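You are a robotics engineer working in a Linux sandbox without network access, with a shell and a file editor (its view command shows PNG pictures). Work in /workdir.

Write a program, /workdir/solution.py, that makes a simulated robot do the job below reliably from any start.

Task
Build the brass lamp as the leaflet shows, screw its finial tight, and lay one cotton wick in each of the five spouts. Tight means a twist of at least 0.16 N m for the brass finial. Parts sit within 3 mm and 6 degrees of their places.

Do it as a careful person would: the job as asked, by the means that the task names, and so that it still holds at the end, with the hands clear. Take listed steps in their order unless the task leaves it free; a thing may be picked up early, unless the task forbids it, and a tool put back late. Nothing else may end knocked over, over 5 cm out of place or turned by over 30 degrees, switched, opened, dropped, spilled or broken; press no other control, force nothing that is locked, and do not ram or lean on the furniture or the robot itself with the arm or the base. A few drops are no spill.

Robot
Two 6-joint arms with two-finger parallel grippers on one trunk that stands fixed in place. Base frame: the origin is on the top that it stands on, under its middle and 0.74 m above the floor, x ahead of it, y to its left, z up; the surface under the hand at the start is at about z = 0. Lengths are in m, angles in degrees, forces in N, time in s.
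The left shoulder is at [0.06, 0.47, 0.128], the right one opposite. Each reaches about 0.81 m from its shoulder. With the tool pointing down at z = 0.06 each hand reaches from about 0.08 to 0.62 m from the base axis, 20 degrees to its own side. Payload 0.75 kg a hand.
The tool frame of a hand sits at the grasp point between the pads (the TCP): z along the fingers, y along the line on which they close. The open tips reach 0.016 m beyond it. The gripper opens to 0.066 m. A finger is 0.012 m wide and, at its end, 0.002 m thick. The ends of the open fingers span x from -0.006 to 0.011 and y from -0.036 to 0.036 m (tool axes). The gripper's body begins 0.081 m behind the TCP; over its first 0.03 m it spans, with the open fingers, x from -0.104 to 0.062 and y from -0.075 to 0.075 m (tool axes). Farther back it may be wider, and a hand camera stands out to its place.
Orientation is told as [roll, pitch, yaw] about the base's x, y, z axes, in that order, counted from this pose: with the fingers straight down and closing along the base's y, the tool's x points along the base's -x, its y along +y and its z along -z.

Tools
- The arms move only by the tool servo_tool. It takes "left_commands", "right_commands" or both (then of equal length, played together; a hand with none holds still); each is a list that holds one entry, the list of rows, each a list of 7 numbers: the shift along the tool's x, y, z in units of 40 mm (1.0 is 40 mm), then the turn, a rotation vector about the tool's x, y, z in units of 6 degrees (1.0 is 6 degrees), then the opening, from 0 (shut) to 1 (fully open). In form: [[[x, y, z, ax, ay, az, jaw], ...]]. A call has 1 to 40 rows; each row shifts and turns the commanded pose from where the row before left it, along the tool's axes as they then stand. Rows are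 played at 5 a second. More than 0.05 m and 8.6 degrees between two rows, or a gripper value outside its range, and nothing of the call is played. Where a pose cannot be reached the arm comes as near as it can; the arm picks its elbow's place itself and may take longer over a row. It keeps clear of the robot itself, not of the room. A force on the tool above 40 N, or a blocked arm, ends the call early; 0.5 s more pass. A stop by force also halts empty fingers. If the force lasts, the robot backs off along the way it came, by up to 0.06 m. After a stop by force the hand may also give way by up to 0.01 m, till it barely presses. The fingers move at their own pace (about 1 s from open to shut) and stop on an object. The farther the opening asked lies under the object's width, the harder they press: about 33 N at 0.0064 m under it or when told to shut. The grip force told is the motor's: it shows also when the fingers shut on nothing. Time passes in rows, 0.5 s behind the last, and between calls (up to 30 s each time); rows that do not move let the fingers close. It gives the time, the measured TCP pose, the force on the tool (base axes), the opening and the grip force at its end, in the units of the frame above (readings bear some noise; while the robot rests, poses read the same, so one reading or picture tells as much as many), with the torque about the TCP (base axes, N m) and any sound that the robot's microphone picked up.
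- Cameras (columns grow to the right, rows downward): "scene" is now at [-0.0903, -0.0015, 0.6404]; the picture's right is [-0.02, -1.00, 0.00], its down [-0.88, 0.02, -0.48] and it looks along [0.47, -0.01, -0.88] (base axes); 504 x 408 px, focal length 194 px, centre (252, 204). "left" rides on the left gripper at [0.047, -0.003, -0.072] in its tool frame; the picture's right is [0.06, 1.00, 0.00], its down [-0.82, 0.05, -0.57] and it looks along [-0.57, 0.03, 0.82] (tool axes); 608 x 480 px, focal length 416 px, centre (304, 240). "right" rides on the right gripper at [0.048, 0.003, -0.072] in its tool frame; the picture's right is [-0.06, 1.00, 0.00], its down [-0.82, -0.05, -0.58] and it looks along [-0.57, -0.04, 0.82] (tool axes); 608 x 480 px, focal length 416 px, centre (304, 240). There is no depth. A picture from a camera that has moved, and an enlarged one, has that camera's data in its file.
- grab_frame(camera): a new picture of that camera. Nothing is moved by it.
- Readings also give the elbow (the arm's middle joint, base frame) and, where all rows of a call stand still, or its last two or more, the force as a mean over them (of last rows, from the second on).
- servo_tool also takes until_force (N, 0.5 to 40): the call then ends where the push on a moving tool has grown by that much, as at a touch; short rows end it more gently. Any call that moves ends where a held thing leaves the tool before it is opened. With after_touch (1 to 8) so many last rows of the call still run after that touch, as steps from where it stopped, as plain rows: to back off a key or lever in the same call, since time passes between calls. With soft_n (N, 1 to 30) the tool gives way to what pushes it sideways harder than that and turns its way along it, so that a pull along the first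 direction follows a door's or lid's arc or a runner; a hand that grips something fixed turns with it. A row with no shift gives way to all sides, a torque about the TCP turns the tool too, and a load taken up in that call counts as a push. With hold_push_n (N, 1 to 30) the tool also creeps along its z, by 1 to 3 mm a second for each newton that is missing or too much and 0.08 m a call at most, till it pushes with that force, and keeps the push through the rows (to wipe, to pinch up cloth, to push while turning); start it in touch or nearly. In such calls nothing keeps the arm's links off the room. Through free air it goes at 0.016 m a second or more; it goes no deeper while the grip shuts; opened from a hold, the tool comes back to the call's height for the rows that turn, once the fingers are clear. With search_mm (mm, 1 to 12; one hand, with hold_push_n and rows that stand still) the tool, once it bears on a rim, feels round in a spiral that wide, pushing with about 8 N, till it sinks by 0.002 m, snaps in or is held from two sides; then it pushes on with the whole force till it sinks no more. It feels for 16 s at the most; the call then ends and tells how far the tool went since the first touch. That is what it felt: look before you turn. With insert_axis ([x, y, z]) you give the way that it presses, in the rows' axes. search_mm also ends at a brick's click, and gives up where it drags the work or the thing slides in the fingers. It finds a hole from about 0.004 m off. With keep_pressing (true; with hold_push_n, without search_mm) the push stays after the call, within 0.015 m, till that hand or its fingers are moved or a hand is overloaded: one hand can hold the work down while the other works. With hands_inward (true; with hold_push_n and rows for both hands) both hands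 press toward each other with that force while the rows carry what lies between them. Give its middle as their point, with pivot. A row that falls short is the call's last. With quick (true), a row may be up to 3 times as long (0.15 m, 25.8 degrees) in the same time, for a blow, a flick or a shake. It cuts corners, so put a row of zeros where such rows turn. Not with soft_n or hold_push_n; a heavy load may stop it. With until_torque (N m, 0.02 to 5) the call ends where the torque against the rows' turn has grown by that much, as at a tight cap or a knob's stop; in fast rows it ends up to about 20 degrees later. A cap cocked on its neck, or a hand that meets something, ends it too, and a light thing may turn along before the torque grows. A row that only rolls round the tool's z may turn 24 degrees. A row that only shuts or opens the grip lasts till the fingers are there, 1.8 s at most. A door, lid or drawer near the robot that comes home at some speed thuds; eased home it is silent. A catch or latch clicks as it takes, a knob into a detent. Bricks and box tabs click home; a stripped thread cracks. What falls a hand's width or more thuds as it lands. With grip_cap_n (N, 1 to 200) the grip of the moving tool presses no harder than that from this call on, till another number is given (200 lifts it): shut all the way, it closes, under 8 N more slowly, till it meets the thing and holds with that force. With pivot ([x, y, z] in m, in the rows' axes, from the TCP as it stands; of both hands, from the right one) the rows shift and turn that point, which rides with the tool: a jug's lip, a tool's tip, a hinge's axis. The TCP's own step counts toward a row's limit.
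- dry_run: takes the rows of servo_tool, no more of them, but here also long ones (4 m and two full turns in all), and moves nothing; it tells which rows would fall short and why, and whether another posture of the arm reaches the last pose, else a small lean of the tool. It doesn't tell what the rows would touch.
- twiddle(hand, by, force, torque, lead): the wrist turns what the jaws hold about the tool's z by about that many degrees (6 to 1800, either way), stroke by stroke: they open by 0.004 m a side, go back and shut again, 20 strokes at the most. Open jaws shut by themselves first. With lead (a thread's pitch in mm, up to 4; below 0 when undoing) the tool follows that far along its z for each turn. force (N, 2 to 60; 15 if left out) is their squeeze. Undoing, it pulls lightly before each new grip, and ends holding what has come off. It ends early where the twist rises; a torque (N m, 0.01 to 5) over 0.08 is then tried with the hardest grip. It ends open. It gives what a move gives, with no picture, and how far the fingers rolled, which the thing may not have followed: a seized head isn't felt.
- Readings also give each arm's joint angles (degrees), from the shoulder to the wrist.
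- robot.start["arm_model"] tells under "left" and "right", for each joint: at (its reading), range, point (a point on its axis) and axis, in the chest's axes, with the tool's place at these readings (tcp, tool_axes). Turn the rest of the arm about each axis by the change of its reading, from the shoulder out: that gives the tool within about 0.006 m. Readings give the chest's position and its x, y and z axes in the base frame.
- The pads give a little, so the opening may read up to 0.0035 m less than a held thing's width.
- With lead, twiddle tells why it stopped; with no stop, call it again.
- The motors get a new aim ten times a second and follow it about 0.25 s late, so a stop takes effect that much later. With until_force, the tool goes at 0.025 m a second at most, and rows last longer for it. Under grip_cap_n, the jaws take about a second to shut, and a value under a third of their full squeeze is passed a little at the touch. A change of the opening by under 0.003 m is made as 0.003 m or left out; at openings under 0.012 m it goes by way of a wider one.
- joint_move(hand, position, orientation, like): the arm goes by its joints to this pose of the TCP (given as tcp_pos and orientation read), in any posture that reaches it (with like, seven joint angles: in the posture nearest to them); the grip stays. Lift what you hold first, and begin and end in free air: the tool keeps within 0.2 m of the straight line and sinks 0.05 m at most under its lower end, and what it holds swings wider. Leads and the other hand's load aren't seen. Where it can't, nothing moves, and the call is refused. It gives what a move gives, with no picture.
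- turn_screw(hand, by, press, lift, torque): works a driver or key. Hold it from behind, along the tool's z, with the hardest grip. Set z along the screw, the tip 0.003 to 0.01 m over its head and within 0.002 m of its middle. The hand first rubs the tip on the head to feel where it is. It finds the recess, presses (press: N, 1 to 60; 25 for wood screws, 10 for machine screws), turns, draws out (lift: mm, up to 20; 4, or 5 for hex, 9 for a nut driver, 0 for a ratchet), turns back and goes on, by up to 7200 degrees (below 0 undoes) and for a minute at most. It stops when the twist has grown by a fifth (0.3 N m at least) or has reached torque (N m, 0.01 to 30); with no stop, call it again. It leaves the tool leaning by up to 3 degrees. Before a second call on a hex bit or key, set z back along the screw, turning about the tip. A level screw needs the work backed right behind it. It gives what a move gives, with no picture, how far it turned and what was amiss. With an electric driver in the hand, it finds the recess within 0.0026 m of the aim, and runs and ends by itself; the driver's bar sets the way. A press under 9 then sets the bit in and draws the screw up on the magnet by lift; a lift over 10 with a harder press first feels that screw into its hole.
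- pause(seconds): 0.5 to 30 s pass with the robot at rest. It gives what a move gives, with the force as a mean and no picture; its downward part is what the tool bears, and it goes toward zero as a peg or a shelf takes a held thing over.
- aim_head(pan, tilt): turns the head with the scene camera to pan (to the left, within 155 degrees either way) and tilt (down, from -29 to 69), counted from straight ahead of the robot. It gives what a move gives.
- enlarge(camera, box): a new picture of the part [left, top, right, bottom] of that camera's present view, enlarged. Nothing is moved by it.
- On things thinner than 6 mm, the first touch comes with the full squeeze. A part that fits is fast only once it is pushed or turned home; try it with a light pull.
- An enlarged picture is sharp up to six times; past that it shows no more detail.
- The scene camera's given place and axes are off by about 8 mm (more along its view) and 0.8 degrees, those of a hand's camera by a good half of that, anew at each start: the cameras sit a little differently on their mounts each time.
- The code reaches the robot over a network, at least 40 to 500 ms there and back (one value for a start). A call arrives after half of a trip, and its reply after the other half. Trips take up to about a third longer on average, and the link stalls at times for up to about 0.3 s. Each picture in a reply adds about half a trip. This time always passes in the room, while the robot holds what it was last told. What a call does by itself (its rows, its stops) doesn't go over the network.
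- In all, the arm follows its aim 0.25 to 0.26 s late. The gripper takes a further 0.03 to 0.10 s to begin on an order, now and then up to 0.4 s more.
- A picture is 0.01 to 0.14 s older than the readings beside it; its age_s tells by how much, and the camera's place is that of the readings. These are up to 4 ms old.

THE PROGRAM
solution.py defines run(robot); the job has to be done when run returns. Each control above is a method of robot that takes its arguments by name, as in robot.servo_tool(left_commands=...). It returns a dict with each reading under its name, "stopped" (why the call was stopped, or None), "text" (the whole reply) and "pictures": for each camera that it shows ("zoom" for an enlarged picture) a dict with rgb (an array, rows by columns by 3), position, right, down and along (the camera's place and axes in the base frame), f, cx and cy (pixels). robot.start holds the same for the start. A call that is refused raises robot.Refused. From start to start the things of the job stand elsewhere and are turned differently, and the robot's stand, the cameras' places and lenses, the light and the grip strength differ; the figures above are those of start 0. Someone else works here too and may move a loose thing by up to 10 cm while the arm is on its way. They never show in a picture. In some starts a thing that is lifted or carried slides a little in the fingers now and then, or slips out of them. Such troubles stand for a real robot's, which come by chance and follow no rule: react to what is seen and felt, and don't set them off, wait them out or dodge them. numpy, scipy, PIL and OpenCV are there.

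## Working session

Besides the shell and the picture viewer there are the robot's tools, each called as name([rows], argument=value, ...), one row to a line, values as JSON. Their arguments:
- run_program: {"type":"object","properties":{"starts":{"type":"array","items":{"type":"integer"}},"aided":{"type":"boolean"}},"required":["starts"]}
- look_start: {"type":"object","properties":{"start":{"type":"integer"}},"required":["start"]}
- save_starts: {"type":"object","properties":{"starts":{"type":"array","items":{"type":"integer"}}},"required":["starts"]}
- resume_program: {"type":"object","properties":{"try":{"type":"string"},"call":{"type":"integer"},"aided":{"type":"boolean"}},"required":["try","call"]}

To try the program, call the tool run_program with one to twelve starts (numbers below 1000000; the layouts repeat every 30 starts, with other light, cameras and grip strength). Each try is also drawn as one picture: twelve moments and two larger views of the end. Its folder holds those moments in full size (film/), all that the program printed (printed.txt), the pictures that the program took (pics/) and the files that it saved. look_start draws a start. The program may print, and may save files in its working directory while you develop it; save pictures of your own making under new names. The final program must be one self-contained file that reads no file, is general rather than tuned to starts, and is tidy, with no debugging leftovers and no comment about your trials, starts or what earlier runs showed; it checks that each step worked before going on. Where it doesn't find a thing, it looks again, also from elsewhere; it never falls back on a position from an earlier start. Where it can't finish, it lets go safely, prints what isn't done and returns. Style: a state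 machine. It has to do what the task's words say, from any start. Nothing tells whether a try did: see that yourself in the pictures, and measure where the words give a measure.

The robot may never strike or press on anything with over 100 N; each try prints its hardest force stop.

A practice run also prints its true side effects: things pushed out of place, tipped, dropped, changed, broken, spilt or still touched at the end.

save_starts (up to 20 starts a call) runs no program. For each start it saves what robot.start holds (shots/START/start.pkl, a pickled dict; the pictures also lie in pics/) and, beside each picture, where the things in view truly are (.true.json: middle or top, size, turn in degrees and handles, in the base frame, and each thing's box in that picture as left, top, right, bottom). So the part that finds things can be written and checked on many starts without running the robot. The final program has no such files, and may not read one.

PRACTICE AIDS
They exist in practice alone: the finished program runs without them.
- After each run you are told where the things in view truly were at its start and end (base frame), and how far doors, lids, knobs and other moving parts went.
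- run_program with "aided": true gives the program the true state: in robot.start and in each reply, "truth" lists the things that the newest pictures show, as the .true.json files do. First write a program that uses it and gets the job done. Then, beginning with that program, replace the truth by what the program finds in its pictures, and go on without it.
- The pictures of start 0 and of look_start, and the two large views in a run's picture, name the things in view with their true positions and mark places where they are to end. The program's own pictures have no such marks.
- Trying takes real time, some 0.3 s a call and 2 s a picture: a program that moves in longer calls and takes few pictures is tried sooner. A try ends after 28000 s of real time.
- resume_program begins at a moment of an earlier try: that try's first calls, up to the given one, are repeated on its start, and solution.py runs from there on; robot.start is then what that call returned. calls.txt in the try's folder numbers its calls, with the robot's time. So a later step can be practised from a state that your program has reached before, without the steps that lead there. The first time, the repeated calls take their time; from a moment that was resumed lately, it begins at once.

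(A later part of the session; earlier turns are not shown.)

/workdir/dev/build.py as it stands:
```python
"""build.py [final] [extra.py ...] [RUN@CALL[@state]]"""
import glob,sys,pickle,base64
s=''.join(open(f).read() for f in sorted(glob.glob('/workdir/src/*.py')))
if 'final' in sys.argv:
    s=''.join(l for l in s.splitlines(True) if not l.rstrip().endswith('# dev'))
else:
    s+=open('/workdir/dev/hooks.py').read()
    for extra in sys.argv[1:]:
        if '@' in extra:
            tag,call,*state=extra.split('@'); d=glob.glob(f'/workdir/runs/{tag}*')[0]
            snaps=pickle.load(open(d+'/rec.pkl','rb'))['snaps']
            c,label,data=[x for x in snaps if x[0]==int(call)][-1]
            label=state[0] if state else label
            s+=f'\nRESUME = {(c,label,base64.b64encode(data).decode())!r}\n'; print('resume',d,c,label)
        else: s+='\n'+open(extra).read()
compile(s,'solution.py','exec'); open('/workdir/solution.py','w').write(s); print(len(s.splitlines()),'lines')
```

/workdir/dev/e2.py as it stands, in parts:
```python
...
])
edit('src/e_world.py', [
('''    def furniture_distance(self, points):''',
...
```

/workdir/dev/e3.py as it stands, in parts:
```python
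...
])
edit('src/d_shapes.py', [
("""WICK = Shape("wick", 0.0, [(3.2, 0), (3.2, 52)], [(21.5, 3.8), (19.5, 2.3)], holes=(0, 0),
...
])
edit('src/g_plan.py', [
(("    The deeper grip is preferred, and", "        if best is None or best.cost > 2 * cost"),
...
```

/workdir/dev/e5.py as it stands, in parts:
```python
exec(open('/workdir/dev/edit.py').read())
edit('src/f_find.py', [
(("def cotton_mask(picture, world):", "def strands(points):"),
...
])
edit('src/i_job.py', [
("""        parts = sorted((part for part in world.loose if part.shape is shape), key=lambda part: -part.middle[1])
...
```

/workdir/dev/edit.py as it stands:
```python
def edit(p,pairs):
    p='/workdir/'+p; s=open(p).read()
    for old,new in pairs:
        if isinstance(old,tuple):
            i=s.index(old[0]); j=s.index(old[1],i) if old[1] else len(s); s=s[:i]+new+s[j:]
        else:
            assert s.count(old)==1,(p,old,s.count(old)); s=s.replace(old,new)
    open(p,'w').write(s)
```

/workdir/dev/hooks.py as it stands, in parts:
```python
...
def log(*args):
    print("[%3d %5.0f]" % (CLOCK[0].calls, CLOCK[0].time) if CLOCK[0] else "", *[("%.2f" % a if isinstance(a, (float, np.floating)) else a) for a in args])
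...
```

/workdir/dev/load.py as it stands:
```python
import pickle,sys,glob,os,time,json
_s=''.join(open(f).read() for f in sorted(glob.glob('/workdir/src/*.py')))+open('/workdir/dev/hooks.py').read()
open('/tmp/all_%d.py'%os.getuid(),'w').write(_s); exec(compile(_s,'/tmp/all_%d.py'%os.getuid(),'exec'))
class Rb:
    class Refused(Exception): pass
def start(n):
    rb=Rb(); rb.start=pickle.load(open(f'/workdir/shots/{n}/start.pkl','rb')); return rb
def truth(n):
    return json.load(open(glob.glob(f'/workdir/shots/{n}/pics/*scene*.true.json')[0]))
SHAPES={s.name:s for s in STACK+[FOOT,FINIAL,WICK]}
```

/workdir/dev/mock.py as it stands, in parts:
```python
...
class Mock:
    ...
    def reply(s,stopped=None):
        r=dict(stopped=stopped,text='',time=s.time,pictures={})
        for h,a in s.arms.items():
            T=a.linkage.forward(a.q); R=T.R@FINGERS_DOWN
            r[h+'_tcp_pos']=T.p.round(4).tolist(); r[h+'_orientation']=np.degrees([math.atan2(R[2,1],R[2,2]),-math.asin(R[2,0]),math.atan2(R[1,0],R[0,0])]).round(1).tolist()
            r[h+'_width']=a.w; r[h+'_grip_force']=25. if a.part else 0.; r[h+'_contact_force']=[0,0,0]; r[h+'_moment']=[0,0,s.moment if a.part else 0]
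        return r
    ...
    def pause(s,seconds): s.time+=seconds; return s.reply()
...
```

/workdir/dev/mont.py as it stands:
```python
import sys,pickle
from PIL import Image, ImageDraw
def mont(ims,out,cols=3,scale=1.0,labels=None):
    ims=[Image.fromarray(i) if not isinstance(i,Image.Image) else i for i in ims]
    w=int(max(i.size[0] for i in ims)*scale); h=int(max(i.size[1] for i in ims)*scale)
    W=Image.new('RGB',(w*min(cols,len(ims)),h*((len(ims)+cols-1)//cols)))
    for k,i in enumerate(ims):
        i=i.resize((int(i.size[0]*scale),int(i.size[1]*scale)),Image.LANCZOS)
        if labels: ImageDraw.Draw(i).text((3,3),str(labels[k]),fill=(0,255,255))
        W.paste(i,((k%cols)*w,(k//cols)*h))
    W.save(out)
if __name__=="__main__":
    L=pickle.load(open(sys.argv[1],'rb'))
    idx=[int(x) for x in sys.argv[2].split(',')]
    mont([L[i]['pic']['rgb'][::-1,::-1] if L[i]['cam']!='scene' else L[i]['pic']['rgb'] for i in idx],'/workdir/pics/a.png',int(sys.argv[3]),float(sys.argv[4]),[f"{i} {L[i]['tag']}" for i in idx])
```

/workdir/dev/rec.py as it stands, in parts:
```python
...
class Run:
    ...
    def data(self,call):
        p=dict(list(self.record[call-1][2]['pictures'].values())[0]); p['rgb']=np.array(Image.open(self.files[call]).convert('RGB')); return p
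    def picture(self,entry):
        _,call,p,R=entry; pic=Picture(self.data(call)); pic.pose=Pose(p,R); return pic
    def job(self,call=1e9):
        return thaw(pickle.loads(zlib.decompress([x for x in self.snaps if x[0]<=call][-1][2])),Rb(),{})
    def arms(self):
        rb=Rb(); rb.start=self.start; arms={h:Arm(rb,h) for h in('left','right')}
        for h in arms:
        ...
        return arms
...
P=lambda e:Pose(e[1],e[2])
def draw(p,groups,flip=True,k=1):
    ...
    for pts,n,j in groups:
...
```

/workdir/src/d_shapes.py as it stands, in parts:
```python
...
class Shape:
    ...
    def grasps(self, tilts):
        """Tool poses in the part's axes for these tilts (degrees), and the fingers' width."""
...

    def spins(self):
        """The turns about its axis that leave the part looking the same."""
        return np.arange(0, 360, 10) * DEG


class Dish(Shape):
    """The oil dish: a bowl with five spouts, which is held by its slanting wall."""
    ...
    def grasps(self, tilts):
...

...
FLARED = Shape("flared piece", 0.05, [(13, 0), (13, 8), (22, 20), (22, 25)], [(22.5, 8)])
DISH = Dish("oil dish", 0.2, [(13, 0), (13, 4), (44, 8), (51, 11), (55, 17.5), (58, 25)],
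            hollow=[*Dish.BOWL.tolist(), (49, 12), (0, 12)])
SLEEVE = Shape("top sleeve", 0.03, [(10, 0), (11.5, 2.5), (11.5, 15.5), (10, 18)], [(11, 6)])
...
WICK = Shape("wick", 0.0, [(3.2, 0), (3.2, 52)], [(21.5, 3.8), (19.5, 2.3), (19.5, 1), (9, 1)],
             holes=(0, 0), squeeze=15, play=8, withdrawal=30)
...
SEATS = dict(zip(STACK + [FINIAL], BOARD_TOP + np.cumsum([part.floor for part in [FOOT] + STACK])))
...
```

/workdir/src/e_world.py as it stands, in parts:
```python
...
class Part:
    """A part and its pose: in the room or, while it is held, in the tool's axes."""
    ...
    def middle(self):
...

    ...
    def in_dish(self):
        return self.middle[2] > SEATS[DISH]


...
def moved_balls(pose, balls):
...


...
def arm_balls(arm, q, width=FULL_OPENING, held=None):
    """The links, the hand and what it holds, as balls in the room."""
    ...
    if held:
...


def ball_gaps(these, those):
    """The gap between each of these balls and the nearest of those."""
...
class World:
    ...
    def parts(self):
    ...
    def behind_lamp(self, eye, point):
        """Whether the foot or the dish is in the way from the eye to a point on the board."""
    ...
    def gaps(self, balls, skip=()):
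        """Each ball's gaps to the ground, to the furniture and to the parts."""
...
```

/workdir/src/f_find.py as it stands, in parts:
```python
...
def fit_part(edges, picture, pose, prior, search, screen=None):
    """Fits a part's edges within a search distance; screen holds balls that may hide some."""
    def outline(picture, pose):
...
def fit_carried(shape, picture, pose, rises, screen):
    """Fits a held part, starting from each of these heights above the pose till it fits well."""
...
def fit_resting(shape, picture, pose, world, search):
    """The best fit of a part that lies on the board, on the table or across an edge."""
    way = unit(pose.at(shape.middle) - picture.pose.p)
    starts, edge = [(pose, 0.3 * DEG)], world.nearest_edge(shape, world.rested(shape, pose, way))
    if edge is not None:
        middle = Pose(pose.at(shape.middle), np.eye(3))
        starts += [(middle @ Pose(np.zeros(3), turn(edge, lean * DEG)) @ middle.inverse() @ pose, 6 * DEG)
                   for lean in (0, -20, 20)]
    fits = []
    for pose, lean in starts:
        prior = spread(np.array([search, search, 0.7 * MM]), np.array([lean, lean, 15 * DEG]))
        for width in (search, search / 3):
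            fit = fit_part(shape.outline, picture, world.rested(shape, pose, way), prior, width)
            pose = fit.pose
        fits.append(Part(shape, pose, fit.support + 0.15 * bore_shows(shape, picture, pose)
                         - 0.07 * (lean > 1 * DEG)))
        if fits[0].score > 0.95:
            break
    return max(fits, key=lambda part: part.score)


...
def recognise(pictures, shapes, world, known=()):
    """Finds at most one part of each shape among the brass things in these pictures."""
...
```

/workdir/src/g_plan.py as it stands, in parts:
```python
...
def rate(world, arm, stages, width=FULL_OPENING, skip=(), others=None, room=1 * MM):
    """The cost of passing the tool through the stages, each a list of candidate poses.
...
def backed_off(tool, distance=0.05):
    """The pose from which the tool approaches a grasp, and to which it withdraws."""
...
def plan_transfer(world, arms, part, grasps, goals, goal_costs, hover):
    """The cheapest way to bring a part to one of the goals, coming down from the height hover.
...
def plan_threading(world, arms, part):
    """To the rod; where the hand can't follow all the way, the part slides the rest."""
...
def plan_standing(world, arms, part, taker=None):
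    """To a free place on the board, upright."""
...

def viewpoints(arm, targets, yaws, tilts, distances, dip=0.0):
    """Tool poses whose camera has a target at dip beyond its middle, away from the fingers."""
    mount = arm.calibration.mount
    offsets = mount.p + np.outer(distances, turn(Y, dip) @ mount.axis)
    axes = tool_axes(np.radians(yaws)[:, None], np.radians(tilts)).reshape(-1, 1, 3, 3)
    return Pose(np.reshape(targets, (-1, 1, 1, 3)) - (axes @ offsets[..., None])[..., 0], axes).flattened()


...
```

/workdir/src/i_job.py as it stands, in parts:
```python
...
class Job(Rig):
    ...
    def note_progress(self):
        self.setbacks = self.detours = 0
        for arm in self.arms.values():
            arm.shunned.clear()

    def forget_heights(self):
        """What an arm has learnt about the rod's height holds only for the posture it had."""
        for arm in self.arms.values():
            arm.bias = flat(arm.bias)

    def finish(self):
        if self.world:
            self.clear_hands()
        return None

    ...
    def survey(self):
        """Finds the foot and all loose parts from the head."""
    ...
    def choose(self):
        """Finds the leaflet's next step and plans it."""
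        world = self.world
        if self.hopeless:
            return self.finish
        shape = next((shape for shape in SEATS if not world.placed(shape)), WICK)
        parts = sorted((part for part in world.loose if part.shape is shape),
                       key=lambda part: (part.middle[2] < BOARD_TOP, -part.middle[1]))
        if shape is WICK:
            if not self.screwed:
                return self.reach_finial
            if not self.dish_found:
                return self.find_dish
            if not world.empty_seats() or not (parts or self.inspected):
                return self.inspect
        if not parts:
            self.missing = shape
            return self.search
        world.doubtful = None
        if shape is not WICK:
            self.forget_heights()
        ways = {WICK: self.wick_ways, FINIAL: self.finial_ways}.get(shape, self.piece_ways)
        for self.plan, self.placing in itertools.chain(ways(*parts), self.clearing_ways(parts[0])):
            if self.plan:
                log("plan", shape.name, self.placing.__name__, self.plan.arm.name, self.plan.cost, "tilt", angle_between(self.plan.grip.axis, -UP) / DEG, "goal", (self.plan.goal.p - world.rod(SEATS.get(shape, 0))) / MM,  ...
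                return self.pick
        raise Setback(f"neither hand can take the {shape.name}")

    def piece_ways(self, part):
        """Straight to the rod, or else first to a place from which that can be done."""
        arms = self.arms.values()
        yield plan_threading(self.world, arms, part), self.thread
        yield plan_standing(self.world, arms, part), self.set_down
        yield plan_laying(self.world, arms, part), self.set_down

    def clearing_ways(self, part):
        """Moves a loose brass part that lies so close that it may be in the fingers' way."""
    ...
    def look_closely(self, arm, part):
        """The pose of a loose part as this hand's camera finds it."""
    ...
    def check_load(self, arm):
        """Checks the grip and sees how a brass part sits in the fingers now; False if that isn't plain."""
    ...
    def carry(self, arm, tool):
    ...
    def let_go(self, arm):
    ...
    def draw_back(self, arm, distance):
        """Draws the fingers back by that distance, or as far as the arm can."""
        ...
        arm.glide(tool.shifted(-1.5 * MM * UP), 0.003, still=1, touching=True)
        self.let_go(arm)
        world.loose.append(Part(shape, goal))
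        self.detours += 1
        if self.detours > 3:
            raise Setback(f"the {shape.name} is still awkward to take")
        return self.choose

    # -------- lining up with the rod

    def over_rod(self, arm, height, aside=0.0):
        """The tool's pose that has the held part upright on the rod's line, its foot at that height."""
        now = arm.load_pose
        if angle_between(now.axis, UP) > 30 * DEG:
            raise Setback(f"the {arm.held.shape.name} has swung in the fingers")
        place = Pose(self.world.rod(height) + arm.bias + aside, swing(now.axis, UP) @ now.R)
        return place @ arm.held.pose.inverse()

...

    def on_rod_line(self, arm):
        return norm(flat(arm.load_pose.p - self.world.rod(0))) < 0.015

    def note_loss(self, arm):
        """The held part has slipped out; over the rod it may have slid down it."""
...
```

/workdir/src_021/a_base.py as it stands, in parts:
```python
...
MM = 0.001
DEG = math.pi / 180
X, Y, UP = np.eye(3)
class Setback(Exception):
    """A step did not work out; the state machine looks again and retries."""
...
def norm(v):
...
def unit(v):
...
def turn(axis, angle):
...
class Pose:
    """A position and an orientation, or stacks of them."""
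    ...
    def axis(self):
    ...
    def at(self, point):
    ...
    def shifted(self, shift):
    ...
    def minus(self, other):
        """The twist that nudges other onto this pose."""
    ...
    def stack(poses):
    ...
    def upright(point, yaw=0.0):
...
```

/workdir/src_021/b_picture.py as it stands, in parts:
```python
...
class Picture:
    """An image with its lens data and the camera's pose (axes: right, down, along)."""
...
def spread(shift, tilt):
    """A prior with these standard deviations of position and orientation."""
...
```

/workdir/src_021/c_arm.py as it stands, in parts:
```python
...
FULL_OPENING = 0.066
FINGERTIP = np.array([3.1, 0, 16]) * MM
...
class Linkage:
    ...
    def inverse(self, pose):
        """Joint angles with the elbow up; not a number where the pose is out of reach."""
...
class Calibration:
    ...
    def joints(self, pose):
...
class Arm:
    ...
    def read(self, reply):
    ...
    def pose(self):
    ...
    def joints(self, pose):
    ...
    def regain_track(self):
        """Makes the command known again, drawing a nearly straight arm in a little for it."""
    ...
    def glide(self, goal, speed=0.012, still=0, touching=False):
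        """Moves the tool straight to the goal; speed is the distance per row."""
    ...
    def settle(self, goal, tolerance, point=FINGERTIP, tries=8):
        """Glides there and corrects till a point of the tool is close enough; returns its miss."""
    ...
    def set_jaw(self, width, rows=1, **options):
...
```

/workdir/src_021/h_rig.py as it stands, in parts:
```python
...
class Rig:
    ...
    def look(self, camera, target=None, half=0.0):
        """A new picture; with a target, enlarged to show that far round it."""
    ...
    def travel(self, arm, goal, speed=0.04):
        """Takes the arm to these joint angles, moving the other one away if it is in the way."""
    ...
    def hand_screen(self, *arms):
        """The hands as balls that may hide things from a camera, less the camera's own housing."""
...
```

View /workdir/pics/a.png

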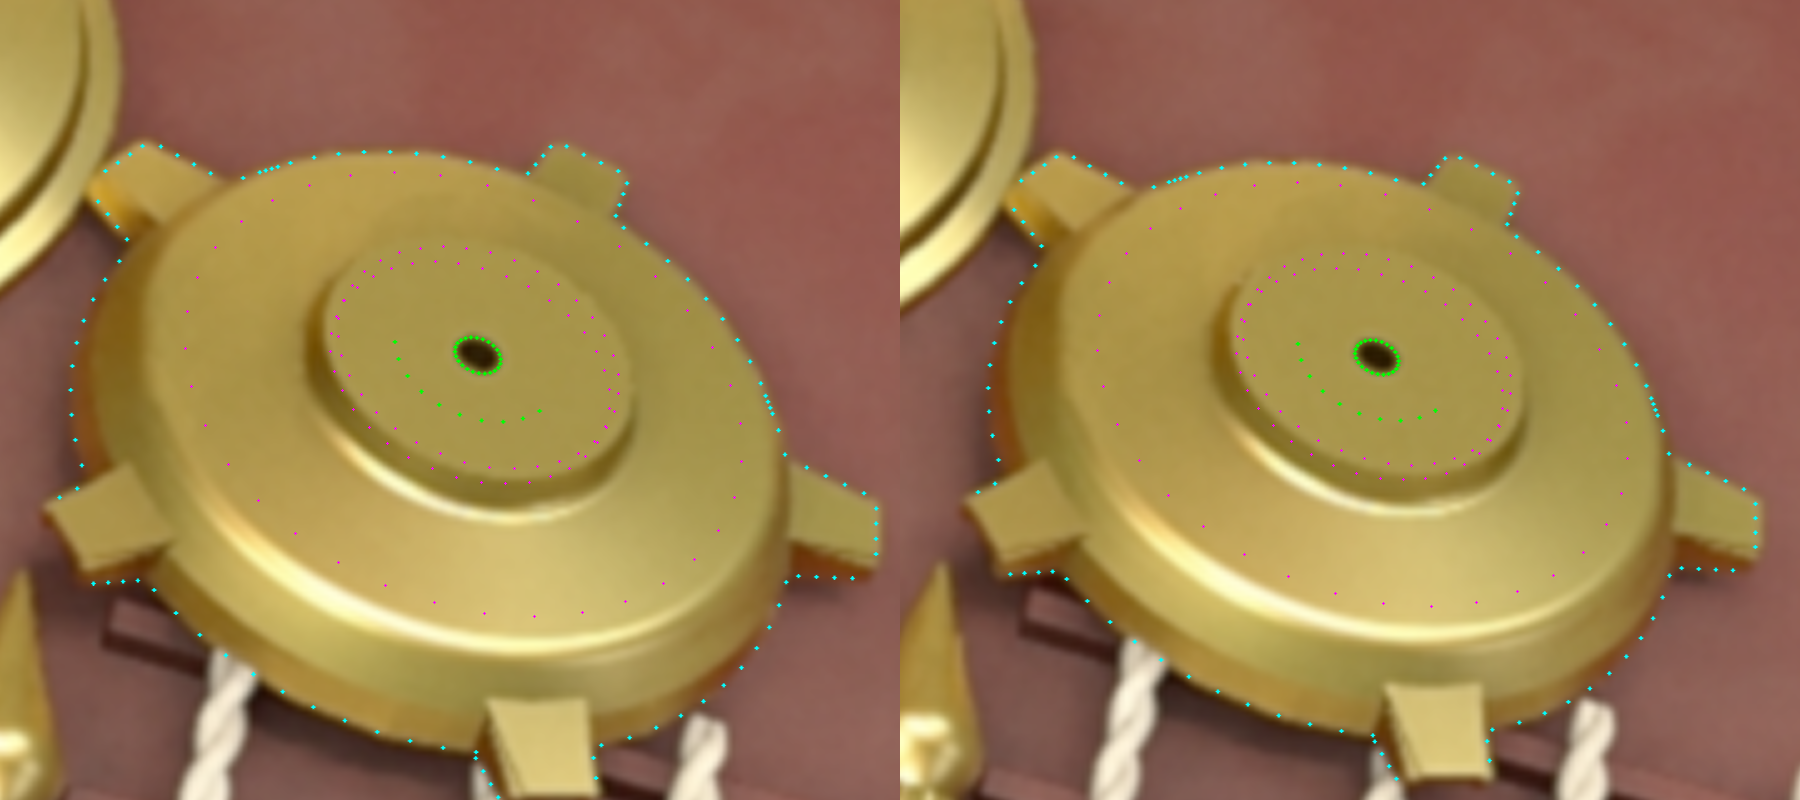

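```bash
cd /workdir && cat > dev/t79.py <<'EOF'
exec(open('/workdir/dev/rec.py').read().split("if __name__")[0])
prof=eval(sys.argv[1]) if len(sys.argv)>1 else None
D=Dish("oil dish",0.2,prof,hollow=[*Dish.BOWL.tolist(),(49,12),(0,12)]) if prof else DISH
ims=[];S=[]
for tag in sorted(glob.glob('/workdir/runs/021_*')):
    r=Run(os.path.basename(tag))
    for k in r.kept:
        if k.get('kind')=='sight' and k['shape']=='oil dish':
            p=r.picture(k['picture']); f0=fit_carried(DISH,p,P(k['pose']),np.array([0,6,-6,11,-11])*MM,k['screen']); f=fit_carried(D,p,P(k['pose']),np.array([0,6,-6,11,-11])*MM,k['screen'])
            S.append((f0.support,f.support,*(f.pose.minus(f0.pose)[:3]/MM),norm(f.pose.minus(f0.pose)[3:])/DEG))
            if len(ims)<4 and len(S)%4==1: ims.append(draw(p,D.outline(p,f.pose),True,2)[150:750])
print(np.array(S)); print(np.mean(S,0))
mont(ims,'/workdir/pics/a.png',2,0.75)
EOF
python dev/t79.py "[(23.5,0),(24.5,6),(50,10.5),(55,17.5),(58,25)]"
```

```text
[[ 0.51  0.56  0.08 -0.19  0.12  1.57]
 [ 0.45  0.38  0.19 -0.08  0.01  0.57]
 [ 0.47  0.57 -0.09 -0.2   0.16  0.39]
 [ 0.55  0.49 -0.04  0.48  0.13  0.45]
 [ 0.34  0.56  2.25  2.34 -0.14  0.73]
 [ 0.55  0.66 -0.33 -0.16  0.01  0.35]
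 [ 0.59  0.55  0.02 -0.03 -0.01  0.03]
 [ 0.58  0.59 -0.19 -0.29 -0.04  1.64]
 [ 0.58  0.56 -0.22  0.24  0.07  0.13]
 [ 0.59  0.55  0.01  0.47  0.09  3.49]
 [ 0.57  0.53 -0.02  0.24  0.05  0.41]
 [ 0.6   0.6   0.75  0.94  0.28  0.13]
 [ 0.48  0.55  0.94 -1.9  -0.2   0.19]
 [ 0.52  0.61  0.06 -0.15  0.01  0.24]
 [ 0.61  0.56  0.25 -0.4  -0.11  0.23]
 [ 0.57  0.55  0.46  0.79  0.23  1.59]
 [ 0.55  0.56  0.12 -0.15 -0.04  0.42]
 [ 0.57  0.63  0.08  0.1   0.02  0.15]
 [ 0.53  0.53  0.15 -0.34 -0.06  0.12]
 [ 0.54  0.58 -0.17 -0.54 -0.09  0.36]
 [ 0.58  0.54 -0.26  0.4   0.05  0.07]
 [ 0.47  0.46  0.39  0.66  0.49  1.23]
 [ 0.52  0.52  0.02 -0.39 -0.04  0.07]
 [ 0.62  0.67 -0.04  0.05  0.03  1.57]]
[0.54 0.56 0.18 0.08 0.04 0.67]
```

View /workdir/pics/a.png

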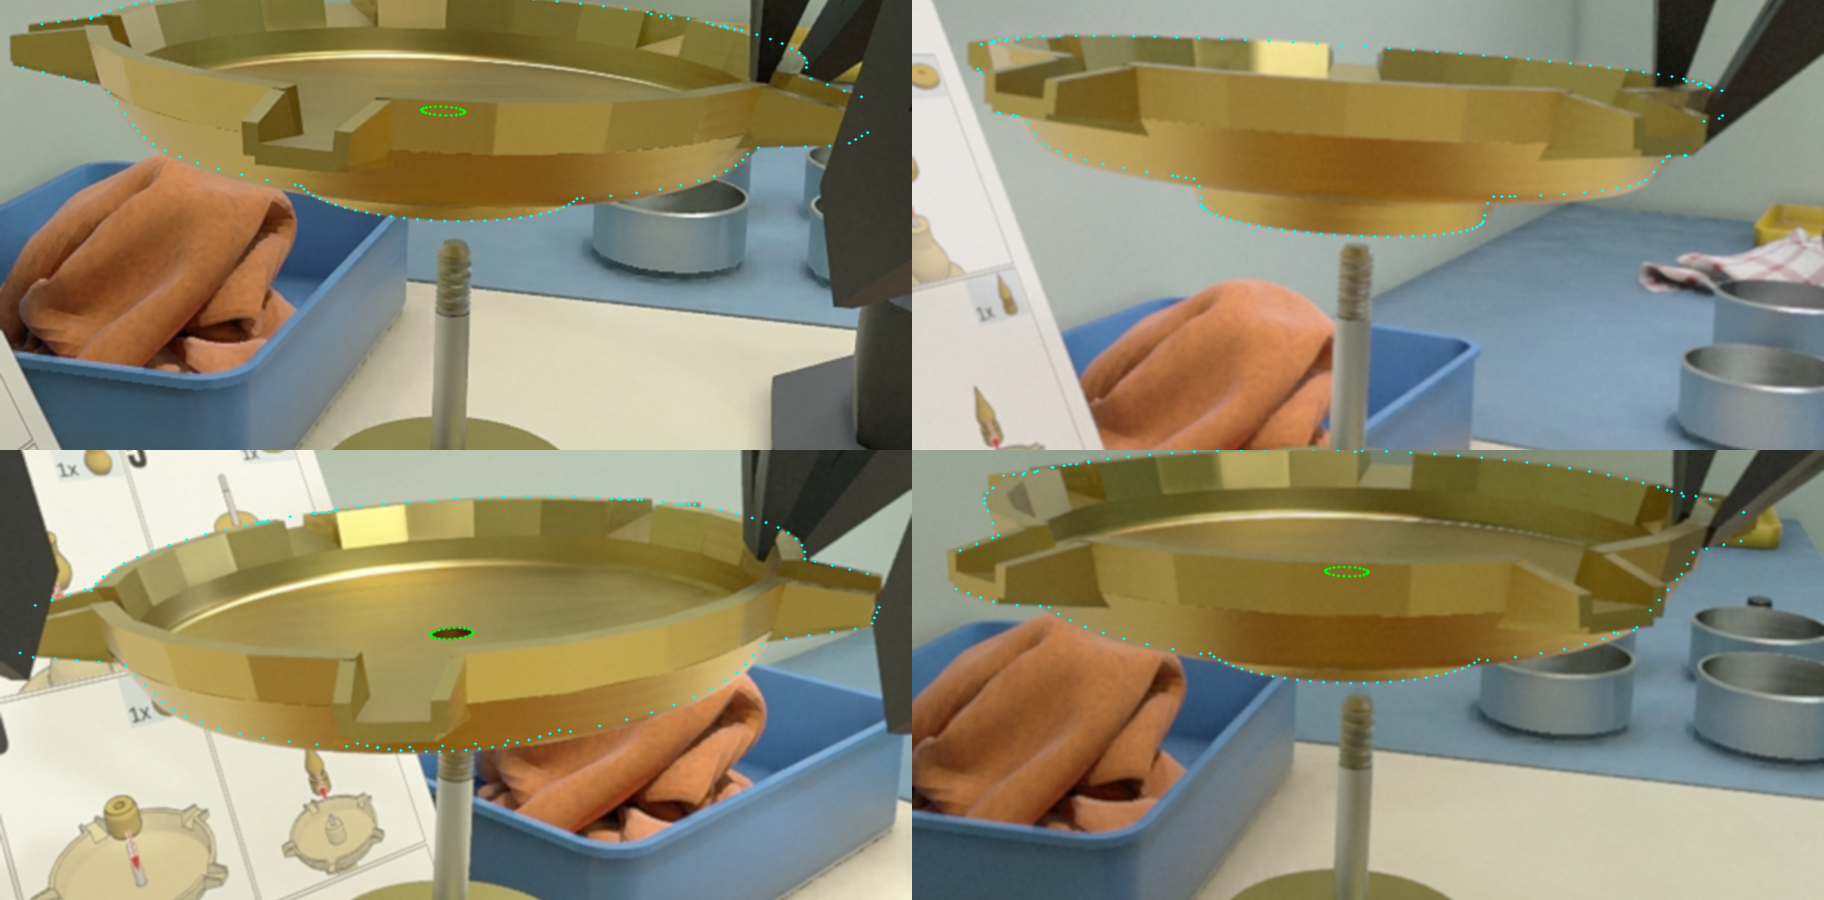

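```bash
cd /workdir && cat > dev/t80.py <<'EOF'
exec(open('/workdir/dev/rec.py').read().split("if __name__")[0])
mk=lambda v:Dish("oil dish",0.2,[(v[0],0),(v[1],v[2]),(v[3],v[4]),(v[5],17.5),(58,25)],hollow=[*Dish.BOWL.tolist(),(49,12),(0,12)])
v=np.array([23.5,24.5,6,50,10.5,55]); D=mk(v); data=[]
for tag in sorted(glob.glob('/workdir/runs/021_*')):
    r=Run(os.path.basename(tag))
    for k in r.kept:
        if k.get('kind')=='sight' and k['shape']=='oil dish':
            p=r.picture(k['picture']); f=fit_carried(D,p,P(k['pose']),np.array([0,6,-6])*MM,k['screen']); data.append((p,f.pose,k['screen']))
def score(v):
    D=mk(v); return np.mean([fit_part(D.outline,p,pose,spread(2*MM,2*DEG),1*MM,s).support for p,pose,s in data])
best=score(v); print(best)
for step in (1,0.5,0.25):
    for i in range(6):
        for s in (step,-step):
            while True:
                w=v.copy(); w[i]+=s; sc=score(w)
                if sc>best+0.002: v,best=w,sc; print(v,best,flush=True)
                else: break
EOF
OMP_NUM_THREADS=1 timeout 500 python dev/t80.py
```

```text
0.5395608668232041
[23.5 24.5  6.  51.  10.5 55. ] 0.5890482232004121
[23.5 24.5  6.  51.  10.  55. ] 0.617170539700096
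[23.5 24.5  6.  51.  10.  55.5] 0.6199091637807003
[23.75 24.5   6.   51.   10.   55.5 ] 0.6254945937706343
[23.75 24.5   6.   50.75 10.   55.5 ] 0.6283284143916613
[23.75 24.5   6.   50.75  9.75 55.5 ] 0.6317676546964551
```

```bash
cd /workdir && sed -n 8,70p src/c_arm.py && cat > dev/e6.py <<'EOF'
exec(open('/workdir/dev/edit.py').read())
edit('src/d_shapes.py', [
("""[(13, 0), (13, 4), (44, 8), (51, 11), (55, 17.5), (58, 25)],
            hollow""", """[(24, 0), (24, 6), (51, 10), (55.5, 17.5), (58, 25)], [(3, 3)],
            hollow"""),
("""    def spins(self):
        return np.arange(5) * 72 * DEG
""", """    def hub_grasps(self):
        grip, width = next(super().grasps([180]))
        return [(Pose.upright(np.zeros(3), yaw * DEG) @ grip, width) for yaw in (0, 24, 48)]

    def spins(self):
        return np.arange(5) * 72 * DEG
"""),
])
edit('src/e_world.py', [
("        return self.middle[2] > SEATS[DISH]\n", "        return self.shape is WICK and self.middle[2] > SEATS[DISH]\n"),
])
edit('src/f_find.py', [
("""                   for lean in (0, -20, 20)]
    fits = []
""", """                   for lean in (0, -20, 20)]
    elif shape is DISH:
        starts.append((pose, 7 * DEG))
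    fits = []
"""),
("that lies on the board, on the table or across an edge.", "that lies level or, across an edge or other things, aslant."),
])
edit('src/g_plan.py', [
("""def viewpoints(arm""", '''def plan_turning(world, giver, taker, dish):
    """The overturned dish is taken by its hub and held up with its bowl toward the other hand."""
    goals, goal_costs, rolls = [], [], Pose.upright(np.zeros(3), np.arange(0, 360, 30) * DEG)
    for x, y, z, yaw, tilt in itertools.product((0.2, 0.3, 0.4), (0, 0.14), (0.18, 0.26, 0.34),
                                                (40, 65, 90), (60, 80, 100)):
        axes = turn(UP, taker.side * yaw * DEG) @ turn(Y, tilt * DEG)
        places = Pose(np.array([x, y * giver.side, z]), axes) @ rolls
        if world.gaps(moved_balls(places[0], DISH.balls())).min() > 0.05:
            tools = places @ next(DISH.grasps([0]))[0]
            goals += [places[k] for k in range(12)]
            goal_costs += [np.sort(rate(world, taker, [tools, backed_off(tools)]))[2] + z / 0.1] * 12
    goals = Pose.stack(goals)
    return plan_transfer(world, [giver], dish, DISH.hub_grasps(), goals, np.array(goal_costs), goals.p[:, 2])


def viewpoints(arm'''),
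])
edit('src/i_job.py', [
("""        arms = self.arms.values()
        yield plan_threading(self.world, arms, part), self.thread
""", """        arms = self.arms.values()
        if part.shape is DISH and part.pose.axis[2] < 0:
            for arm in sorted(arms, key=lambda arm: -arm.side * part.middle[1]):
                yield plan_turning(self.world, arm, self.other(arm), part), self.hand_over
        yield plan_threading(self.world, arms, part), self.thread
"""),
("""    # -------- lining up with the rod
""", '''    def hand_over(self):
        """Holds the overturned dish up by its hub till the other hand has it by its wall."""
        giver = self.plan.arm
        taker = self.other(giver)
        self.carry(giver, self.plan.goal @ self.plan.grip)
        plan = plan_standing(self.world, [taker], Part(DISH, giver.load_pose))
        if plan is None:
            raise Setback("the other hand can't take the dish over")
        taker.jaw = plan.opening
        self.travel(taker, taker.joints(backed_off(plan.start @ plan.grip)))
        fit = fit_part(DISH.outline, self.look(taker.name), plan.start, spread(5 * MM, 5 * DEG), 10 * MM,
                       self.hand_screen(taker))
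        log("offered", fit.support, fit.count, fit.pose.minus(plan.start)[:3] / MM, fit.pose.minus(plan.start)[3:] / DEG)  # dev
        grasp = (fit.pose if fit.support > 0.4 else plan.start) @ plan.grip
        taker.glide(backed_off(grasp, 0.012), still=1)
        taker.settle(grasp, 2 * MM, tries=3)
        taker.set_jaw(0.0, grip_cap_n=DISH.squeeze)
        log("closed", taker.width / MM)  # dev
        if abs(taker.width - plan.width) > 2.5 * MM:
            raise Setback("the other hand has missed the dish's wall")
        self.let_go(giver)
        self.plan, taker.held = plan, Part(DISH, plan.grip.inverse())
        plan.part.pose = plan.goal  # where it is put back after a setback
        self.check_load(taker)
        return self.set_down

    # -------- lining up with the rod
'''),
(("        for arm in self.arms.values():\n            arm.read(self.robot.pause", "        if self.hopeless:\n            return self.finish\n        if not world:"),
"""        for arm in self.arms.values():
            arm.read(self.robot.pause(seconds=0.5))
            if arm.held and arm.width < 1.5 * MM:
                self.note_loss(arm)
            if not arm.held and arm.jaw == 0:
                arm.set_jaw(min(arm.width + 0.014, FULL_OPENING), 2)
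            arm.regain_track()
            if world and not arm.held and self.room_round(arm) < 0.015:
                self.draw_back(arm, 0.04)
        if any(arm.held for arm in self.arms.values()):
            return self.put_back if self.setbacks < self.PATIENCE + 2 else self.lower_load
"""),
("""    def on_rod_line(self, arm):""", """    def room_round(self, arm):
        balls, other = arm_balls(arm, arm.q, arm.width), self.other(arm)
        return min(self.world.gaps(balls).min(),
                   ball_gaps(balls, arm_balls(other, other.q, other.width, other.held)).min())

    def on_rod_line(self, arm):"""),
])
EOF
python dev/e6.py
cat > dev/t81.py <<'EOF'
exec(open('/workdir/dev/rec.py').read().split("if __name__")[0])
r=Run('016_start7'); job=r.job(231); world=job.world
p=Picture(r.data(234)); p.pose=job.head
dish=recognise([p],[DISH],world,world.parts[:1]+world.built)[0]; print(dish.middle/MM,dish.pose.axis,dish.score)
world.doubtful=None; world.loose.append(dish)
for g in job.arms.values():
    t=job.other(g); t0=time.time(); plan=plan_turning(world,g,t,dish); print(g.name,time.time()-t0)
    if plan:
        print(plan.cost,plan.goal.p,plan.goal.axis,plan.opening,plan.width,np.degrees(g.joints(plan.start@plan.grip)),np.degrees(g.joints(plan.goal@plan.grip)))
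        world.loose.remove(dish)
        t0=time.time(); q=plan_standing(world,[t],Part(DISH,plan.goal)); print('  taker',time.time()-t0)
        if q: print('  ',q.cost,q.goal.p,q.opening,np.degrees(t.joints(q.start@q.grip)),np.degrees(t.joints(q.goal@q.grip)),(q.start@q.grip).R[2], ball_gaps(arm_balls(t,t.joints(q.start@q.grip),0.02),arm_balls(g,g.joints(plan.goal@plan.grip),0.048)).min())
        world.loose.append(dish)
EOF
python dev/t81.py
```

```text
class Linkage:
    """An arm's nominal kinematics. Joints: waist, shoulder, elbow, forearm, wrist, hand."""

    def __init__(self, model, chest):
        joints = [0, 1, 3, 4, 5, 6]
        at = np.radians(model["at"])[joints]
        points = np.array(model["point"])[joints] + chest
        axes = np.array(model["axis"])[joints]
        self.shoulder, elbow, wrist = points[1], points[2], points[4]
        self.lengths = norm(np.diff([self.shoulder, elbow, wrist, model["tcp"] + chest], axis=0))
        self.signs = np.sign([axes[0] @ UP, 1, 1, axes[3] @ (wrist - elbow), 1,
                              axes[5] @ model["tool_axes"][2]])
        upper = elbow - self.shoulder
        self.crank = math.atan2(upper @ heading(at[0] * self.signs[0]), upper[2]) - at[1]
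        self.limits = np.sort(np.radians(model["range"])[joints] * self.signs[:, None], 1)
        self.limits[2] = self.crank + 4 * DEG, min(159 * DEG, self.limits[2, 1])
        self.limits[4, 0] = 7 * DEG

    def chain(self, q):
        """The elbow, the wrist, the tool's pose and the forearm's and wrist's axes."""
        waist = turn(UP, q[..., 0])
        elbow = self.shoulder + self.lengths[0] * (waist @ turn(Y, q[..., 1] + self.crank))[..., 2]
        forearm = waist @ turn(Y, q[..., 1] + q[..., 2]) @ turn(UP, q[..., 3])
        wrist = elbow + self.lengths[1] * forearm[..., 2]
        R = forearm @ turn(Y, q[..., 4]) @ turn(UP, q[..., 5])
        return elbow, wrist, Pose(wrist + self.lengths[2] * R[..., 2], R), forearm

    def forward(self, q):
        return self.chain(q)[2]

    def inverse(self, pose):
        """Joint angles with the elbow up; not a number where the pose is out of reach."""
        a, b, c = self.lengths
        reach = pose.p - c * pose.axis - self.shoulder
        waist = np.arctan2(reach[..., 1], reach[..., 0])
        span = np.where(norm(reach) < a + b + 1 * MM, np.minimum(norm(reach), a + b - 1e-9), np.nan)
        lean = np.arctan2(norm(reach[..., :2]), reach[..., 2])
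        with np.errstate(invalid="ignore"):
            upper = lean - np.arccos((a * a + span * span - b * b) / (2 * a * span))
            fore = lean + np.arccos((b * b + span * span - a * a) / (2 * b * span))
        R = turn(Y, -fore) @ turn(UP, -waist) @ pose.R
        shoulder = upper - self.crank
        return np.stack([waist, shoulder, fore - shoulder, np.arctan2(R[..., 1, 2], R[..., 0, 2]),
                         np.arccos(np.clip(R[..., 2, 2], -1, 1)),
                         np.arctan2(R[..., 2, 1], -R[..., 2, 0])], -1)

    def allows(self, q, margin=1 * DEG):
        """Within the joints' ranges, and clear of folding up and of a straight elbow or wrist."""
        return np.all((q > self.limits[:, 0] + margin) & (q < self.limits[:, 1] - margin), -1)

    def weight_torques(self, q, load):
        """The torque of the links' weight and a load (kg) about each joint."""
        elbow, wrist, tool, forearm = self.chain(q)
        lumps = ((elbow, 0.8), (wrist, 0.95), (tool.p, 0.33 + load))
        side = heading(q[..., 0] + math.pi / 2)
        joints = ((self.shoulder, side), (elbow, side), (wrist, forearm[..., 2]),
                  (wrist, forearm[..., 1]))
        torques = np.zeros(np.shape(q))
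        for joint, (point, axis) in enumerate(joints, 1):
            for place, mass in lumps:
                if joint == 1 or place is not elbow:
[340.74 -70.15  31.25] [-0.12  0.03 -0.99] 0.9685429215431214
left 0.82472825050354
right 3.416700601577759
5.050657530505329 [0.2  0.   0.18] [ 0.75  0.63 -0.17] 0.064 0.048 [  51.94   35.24   70.44   12.08   79.06 -119.9 ] [  91.43   12.24  117.02 -102.53   57.69  -52.86]
  taker 3.2943363189697266
   3.7301897989860335 [0.29 0.18 0.01] 0.02 [-50.08  -3.46 127.94 -80.05  53.91 123.28] [-69.06  35.15  87.44  16.82 100.46 -11.64] [-0.89  0.11 -0.44] 0.019832102108002476
```

```bash
cd /workdir && cat > dev/e7.py <<'EOF'
exec(open('/workdir/dev/edit.py').read())
edit('src/i_job.py', [
("""            if not arm.held and arm.jaw == 0:
                arm.set_jaw(min(arm.width + 0.014, FULL_OPENING), 2)
            arm.regain_track()
""", """            arm.regain_track()
            if not arm.held and arm.jaw == 0:
                arm.set_jaw(min(arm.width + 0.014, FULL_OPENING), 2)
"""),
])
EOF
python dev/e7.py; python dev/build.py 016_start7@231@survey
```

```text
resume /workdir/runs/016_start7 231 survey
2912 lines
```

resume_program(try="016_start7", call=231)

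```text
start 7: the program ran to its end; ended at 676 s after 91 calls; force stops 0; side effects: none; picture: runs/024_start7/film.png
truly, at the start (base frame, m): brass lamp foot middle [0.377, 0.078, 0.12], turned 90.0 degrees; brass bell piece middle [0.411, 0.333, 0.028], turned -175.0 degrees; brass large collar middle [0.262, 0.218, 0.018], turned 90.0 degrees; brass vase piece middle [0.437, 0.25, 0.035], turned 69.0 degrees; brass small collar middle [0.301, 0.317, 0.018], turned 102.0 degrees; brass stem bead middle [0.352, 0.303, 0.022], turned 90.0 degrees; brass flared piece middle [0.368, 0.204, 0.025], turned -73.0 degrees; brass top sleeve middle [0.179, 0.192, 0.009], turned 99.0 degrees; brass oil dish middle [0.405, -0.106, 0.025], turned -80.0 degrees; cotton wick middle [0.267, -0.062, 0.023], turned 0.0 degrees; cotton wick middle [0.267, -0.097, 0.023], turned 0.0 degrees; cotton wick middle [0.267, -0.132, 0.023], turned 0.0 degrees; cotton wick middle [0.267, -0.167, 0.023], turned 0.0 degrees; brass finial middle [0.252, 0.006, 0.024], turned 93.0 degrees; red work board middle [0.352, 0.078, 0.01], turned -90.0 degrees; brass lamp leaflet middle [0.62, 0.14, 0.133], turned -91.0 degrees
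truly, at the end (base frame, m): brass lamp foot middle [0.376, 0.078, 0.12], turned 90.0 degrees; brass bell piece middle [0.377, 0.077, 0.06], turned 161.0 degrees; brass large collar middle [0.376, 0.078, 0.082], turned 66.0 degrees; brass vase piece middle [0.377, 0.078, 0.11], turned 25.0 degrees; brass small collar middle [0.377, 0.078, 0.138], turned 52.0 degrees; brass stem bead middle [0.377, 0.078, 0.153], turned 71.0 degrees; brass flared piece middle [0.376, 0.079, 0.176], turned -84.0 degrees; brass top sleeve middle [0.179, 0.192, 0.009], turned 99.0 degrees; brass oil dish middle [0.331, -0.052, 0.031], turned -17.0 degrees; cotton wick middle [0.267, -0.024, 0.023], turned -1.0 degrees; cotton wick middle [0.263, -0.07, 0.023], turned 7.0 degrees; cotton wick middle [0.265, -0.1, 0.023], turned -10.0 degrees; cotton wick middle [0.267, -0.132, 0.023], turned 0.0 degrees; cotton wick middle [0.267, -0.167, 0.023], turned 0.0 degrees; brass finial middle [0.252, 0.006, 0.024], turned 93.0 degrees; orange t-shirt middle [0.63, -0.351, 0.036], its own corners (two of the hem, then the upper outer ends) [[0.709, -0.346, 0.005], [0.637, -0.355, 0.005], [0.581, -0.253, 0.005], [0.685, -0.428, 0.005]], the middle of its top edge [0.546, -0.328, 0.009], 20% lying open
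64 0.97
[296   611]    top sleeve [185.58 170.73   8.81] 0.05 0.99
[296   611]    finial [259.53 -14.89  23.76] 90.31 0.97
[296   611]    wick [275.76 -45.13  23.2 ] 90.00 0.00
[296   611]    wick [ 274.29 -120.36   23.2 ] 90.00 0.00
[296   611]    wick [ 276.02 -153.66   23.2 ] 90.00 0.00
[296   611]    wick [ 276.08 -189.03   23.2 ] 90.00 0.00
[296   611] STATE calibrate_arms
[296   611] STATE choose
[296   611] plan oil dish hand_over right 5.08 tilt 180.00 goal [-184.    -56.86   -8.  ] [  52.   33.   74.   13.   76. -119.] [  91.   12.  117. -103.   58.  -53.]
[296   611] STATE pick
[298   623] close look 1.01 [ 0.31 -2.02  0.94] [0.85 0.02 0.13]
[300   628]      settle [-0.02 -0.01 -0.75]
[301   630] closed 48.60 48.00 33.00
[302   632]    TEXT servo_tool ['stopped in row 4 (right hand): the held thing left the tool; the commanded pose is now the measured one']
Setback: the right arm was stopped: stopped in row 4 (right hand): the held thing left the tool; the commanded pose is now the measured one
[302   632] STATE recover
[306   637] STATE survey
[310   643] foot again 0.71 62 [ 0.    0.03 -0.1 ]
[310   643]    foot [384.    56.89  28.  ] 0.00 0.00
[310   643]    oil dish [334.61 -74.67  31.78] 172.66 0.97
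[310   643]    top sleeve [185.61 170.73   8.81] 0.04 1.00
[310   643]    finial [259.5  -14.9   23.76] 90.32 0.97
[310   643]    wick [275.51 -45.34  23.2 ] 90.00 0.00
[310   643]    wick [ 274.04 -120.9    23.2 ] 90.00 0.00
[310   643]    wick [ 276.02 -153.66   23.2 ] 90.00 0.00
[310   643]    wick [ 276.08 -189.02   23.2 ] 90.00 0.00
[310   643] STATE calibrate_arms
[310   643] STATE choose
[310   643] plan oil dish hand_over right 5.08 tilt 180.00 goal [-184.    -56.89   -8.  ] [  52.   33.   75.   13.   76. -119.] [  91.   12.  117. -103.   58.  -53.]
[310   643] STATE pick
[312   655] close look 1.02 [ 0.58 -2.27  0.7 ] [0.78 0.14 0.23]
[314   660]      settle [ 0.54  0.18 -0.93]
[315   661] closed 47.80 48.00 32.70
[316   663]    TEXT servo_tool ['stopped in row 4 (right hand): the held thing left the tool; the commanded pose is now the measured one']
Setback: the right arm was stopped: stopped in row 4 (right hand): the held thing left the tool; the commanded pose is now the measured one
[316   663] STATE recover
[320   668] STATE finish
Not done: the oil dish isn't on the lamp; the top sleeve isn't on the lamp; the finial isn't on the lamp; the finial wasn't felt to be tight; 5 of the spouts have no wick in place.
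[322   676] STATE end
```

```bash
cd /workdir; grep -v "settle\|STATE\|foot\|wick\|sleeve\|finial" runs/024_start7/printed.txt | cut -c1-170; python dev/rec.py 024_start7; cat > dev/t82.py <<'EOF'
exec(open('/workdir/dev/rec.py').read().split("if __name__")[0])
r=Run('024_start7')
for i,(n,a,rep) in enumerate(r.record):
    if i>=231 and n=='servo_tool' and 'right_commands' in a and i<262: print(i+1,len(a['right_commands'][0]),rep['right_width'],rep['right_grip_force'],rep['right_contact_force'],rep['right_tcp_pos'],rep['stopped'])
EOF
python dev/t82.py
```

```text
[236   476]    oil dish [340.7  -70.13  31.29] 172.70 0.97
[236   476] plan oil dish hand_over right 5.08 tilt 180.00 goal [-184.01  -56.79   -8.  ] [  52.   35.   70.   12.   79. -120.] [  91.   12.  117. -103.   58.  -53.]
[238   489] close look 0.98 [-0.04 -2.29  0.84] [0.91 0.3  0.2 ]
[241   496] closed 48.40 48.00 32.80
[242   498]    TEXT servo_tool ['stopped in row 4 (right hand): the held thing left the tool; the commanded pose is now the measured one']
Setback: the right arm was stopped: stopped in row 4 (right hand): the held thing left the tool; the commanded pose is now the measured one
[251   510]    oil dish [339.87 -71.01  31.22] 172.71 0.97
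[251   510] plan oil dish hand_over right 5.08 tilt 180.00 goal [-184.   -56.8   -8. ] [  52.   35.   72.   12.   78. -120.] [  91.   12.  117. -103.   58.  -53.]
[253   527] close look 0.99 [-0.06 -2.28  0.83] [0.92 0.17 0.24]
[256   533] closed 48.60 48.00 32.50
[257   535]    TEXT servo_tool ['stopped in row 4 (right hand): the held thing left the tool; the commanded pose is now the measured one']
Setback: the right arm was stopped: stopped in row 4 (right hand): the held thing left the tool; the commanded pose is now the measured one
[266   548]    oil dish [338.86 -73.05  31.14] 172.75 0.96
[266   548] plan oil dish hand_over right 5.08 tilt 180.00 goal [-184.01  -56.88   -8.  ] [  52.   34.   73.   12.   77. -120.] [  91.   12.  117. -103.   58.  -53.]
[268   560] close look 0.98 [-0.09 -2.    1.09] [0.78 0.07 0.21]
[271   567] closed 48.60 48.00 32.40
[272   569]    TEXT servo_tool ['stopped in row 4 (right hand): the held thing left the tool; the commanded pose is now the measured one']
Setback: the right arm was stopped: stopped in row 4 (right hand): the held thing left the tool; the commanded pose is now the measured one
[281   581]    oil dish [337.59 -70.43  32.33] 172.01 0.97
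[281   581] plan oil dish hand_over right 5.05 tilt 180.00 goal [ -83.98 -196.89   -8.  ] [52. 38. 66. 11. 83. 27.] [ 30.  14. 137. 127.  87.  20.]
[283   593] close look 1.03 [-0.19 -1.3   0.42] [0.33 0.41 0.4 ]
[286   599] closed 48.60 48.00 32.90
[287   601]    TEXT servo_tool ['stopped in row 4 (right hand): the held thing left the tool; the commanded pose is now the measured one']
Setback: the right arm was stopped: stopped in row 4 (right hand): the held thing left the tool; the commanded pose is now the measured one
[296   611]    oil dish [336.47 -74.04  31.49] 172.64 0.97
[296   611] plan oil dish hand_over right 5.08 tilt 180.00 goal [-184.    -56.86   -8.  ] [  52.   33.   74.   13.   76. -119.] [  91.   12.  117. -103.   58.  -53.]
[298   623] close look 1.01 [ 0.31 -2.02  0.94] [0.85 0.02 0.13]
[301   630] closed 48.60 48.00 33.00
[302   632]    TEXT servo_tool ['stopped in row 4 (right hand): the held thing left the tool; the commanded pose is now the measured one']
Setback: the right arm was stopped: stopped in row 4 (right hand): the held thing left the tool; the commanded pose is now the measured one
[310   643]    oil dish [334.61 -74.67  31.78] 172.66 0.97
[310   643] plan oil dish hand_over right 5.08 tilt 180.00 goal [-184.    -56.89   -8.  ] [  52.   33.   75.   13.   76. -119.] [  91.   12.  117. -103.   58.  -53.]
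[312   655] close look 1.02 [ 0.58 -2.27  0.7 ] [0.78 0.14 0.23]
[315   661] closed 47.80 48.00 32.70
[316   663]    TEXT servo_tool ['stopped in row 4 (right hand): the held thing left the tool; the commanded pose is now the measured one']
Setback: the right arm was stopped: stopped in row 4 (right hand): the held thing left the tool; the commanded pose is now the measured one
[234, 235, 236, 238, 249, 250, 251, 253, 264, 265, 266, 268, 279, 280, 281, 283, 294, 295, 296, 298, 308, 309, 310, 312]
233 13 0.0655 0.0 [7.5, 2.4, 5.4] [0.3743, -0.4109, 0.2946] None
237 26 0.0655 0.0 [-6.5, -8.4, -2.9] [0.3371, -0.0591, 0.1212] None
239 6 0.0655 0.0 [1.0, 1.6, 3.7] [0.3328, -0.0572, 0.0768] None
240 5 0.0655 0.1 [0.4, 2.1, 2.9] [0.3332, -0.0565, 0.0636] None
241 1 0.0484 32.8 [3.1, 3.0, 10.8] [0.3332, -0.0564, 0.062] None
242 5 0.0 22.8 [-0.4, 0.4, -0.1] [0.3326, -0.0575, 0.098] stopped in row 4 (right hand): the held thing left the tool; the commanded pose is now the measured one
246 2 0.014 0.1 [-0.3, -0.4, -0.9] [0.3327, -0.0575, 0.0983] None
248 26 0.014 0.1 [6.0, 0.6, 3.1] [0.3748, -0.4155, 0.295] None
252 26 0.0645 0.0 [-4.6, -6.6, 0.1] [0.3349, -0.0592, 0.1195] None
254 6 0.0645 0.1 [-0.6, -0.2, 2.9] [0.3314, -0.0587, 0.0776] None
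255 5 0.0645 0.0 [0.1, -0.3, 3.0] [0.3324, -0.058, 0.0642] None
256 1 0.0486 32.5 [0.8, 0.1, 5.0] [0.3325, -0.0581, 0.0615] None
257 5 0.0 25.7 [0.9, 0.4, 0.7] [0.3328, -0.0587, 0.0949] stopped in row 4 (right hand): the held thing left the tool; the commanded pose is now the measured one
261 2 0.014 0.0 [-0.7, -0.4, -1.2] [0.3329, -0.0589, 0.095] None
```

```bash
cd /workdir && cat > dev/hub.py <<'EOF'
def main(job):
    job.survey(); job.choose(); plan=job.plan; arm=plan.arm; part=plan.part; w=job.other(arm); world=job.world
    part.pose=plan.start; arm.jaw=plan.opening
    job.travel(arm, arm.joints(backed_off(part.pose@plan.grip)))
    part.pose=job.look_closely(arm,part); grasp=part.pose@plan.grip
    others=arm_balls(arm,arm.joints(grasp))
    poses=viewpoints(w,part.pose.p,range(0,360,10),(20,27,34),(0.2,0.25),8*DEG)
    cost=rate(world,w,[poses],others=others,room=0.008); cams=poses@w.calibration.mount
    cost+=6*np.abs(unit(part.pose.p-cams.p)@grasp.R[:,1])+5*np.array([world.behind_lamp(c,part.pose.p) for c in cams.p])
    if np.isfinite(cost.min()): job.travel(w,w.joints(poses[np.argmin(cost)]))
    arm.settle(grasp,1.6*MM)
    def tell(t):
        log(t,part.pose.inverse().at(arm.pose.at(FINGERTIP))/MM,arm.width/MM,arm.reply[arm.name+'_contact_force'])
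    tell('at'); job.look(w.name,part.pose.p,0.045)
    arm.glide(grasp.shifted(5*MM*grasp.axis),0.003,still=1,touching=True); tell('pressed')
    arm.set_jaw(0.0,grip_cap_n=200); tell('closed'); job.look(w.name,part.pose.p,0.045); job.look(arm.name)
    arm.held=Part(DISH,plan.grip.inverse())
    try:
        for k in range(3):
            arm.glide(arm.pose.shifted(8*MM*UP),0.003,still=1,touching=True); tell('lifted'); job.look(w.name,part.pose.p,0.045)
    except Setback as e: print(e)
EOF
python dev/build.py dev/hub.py 016_start7@231@survey
```

```text
resume /workdir/runs/016_start7 231 survey
2934 lines
```

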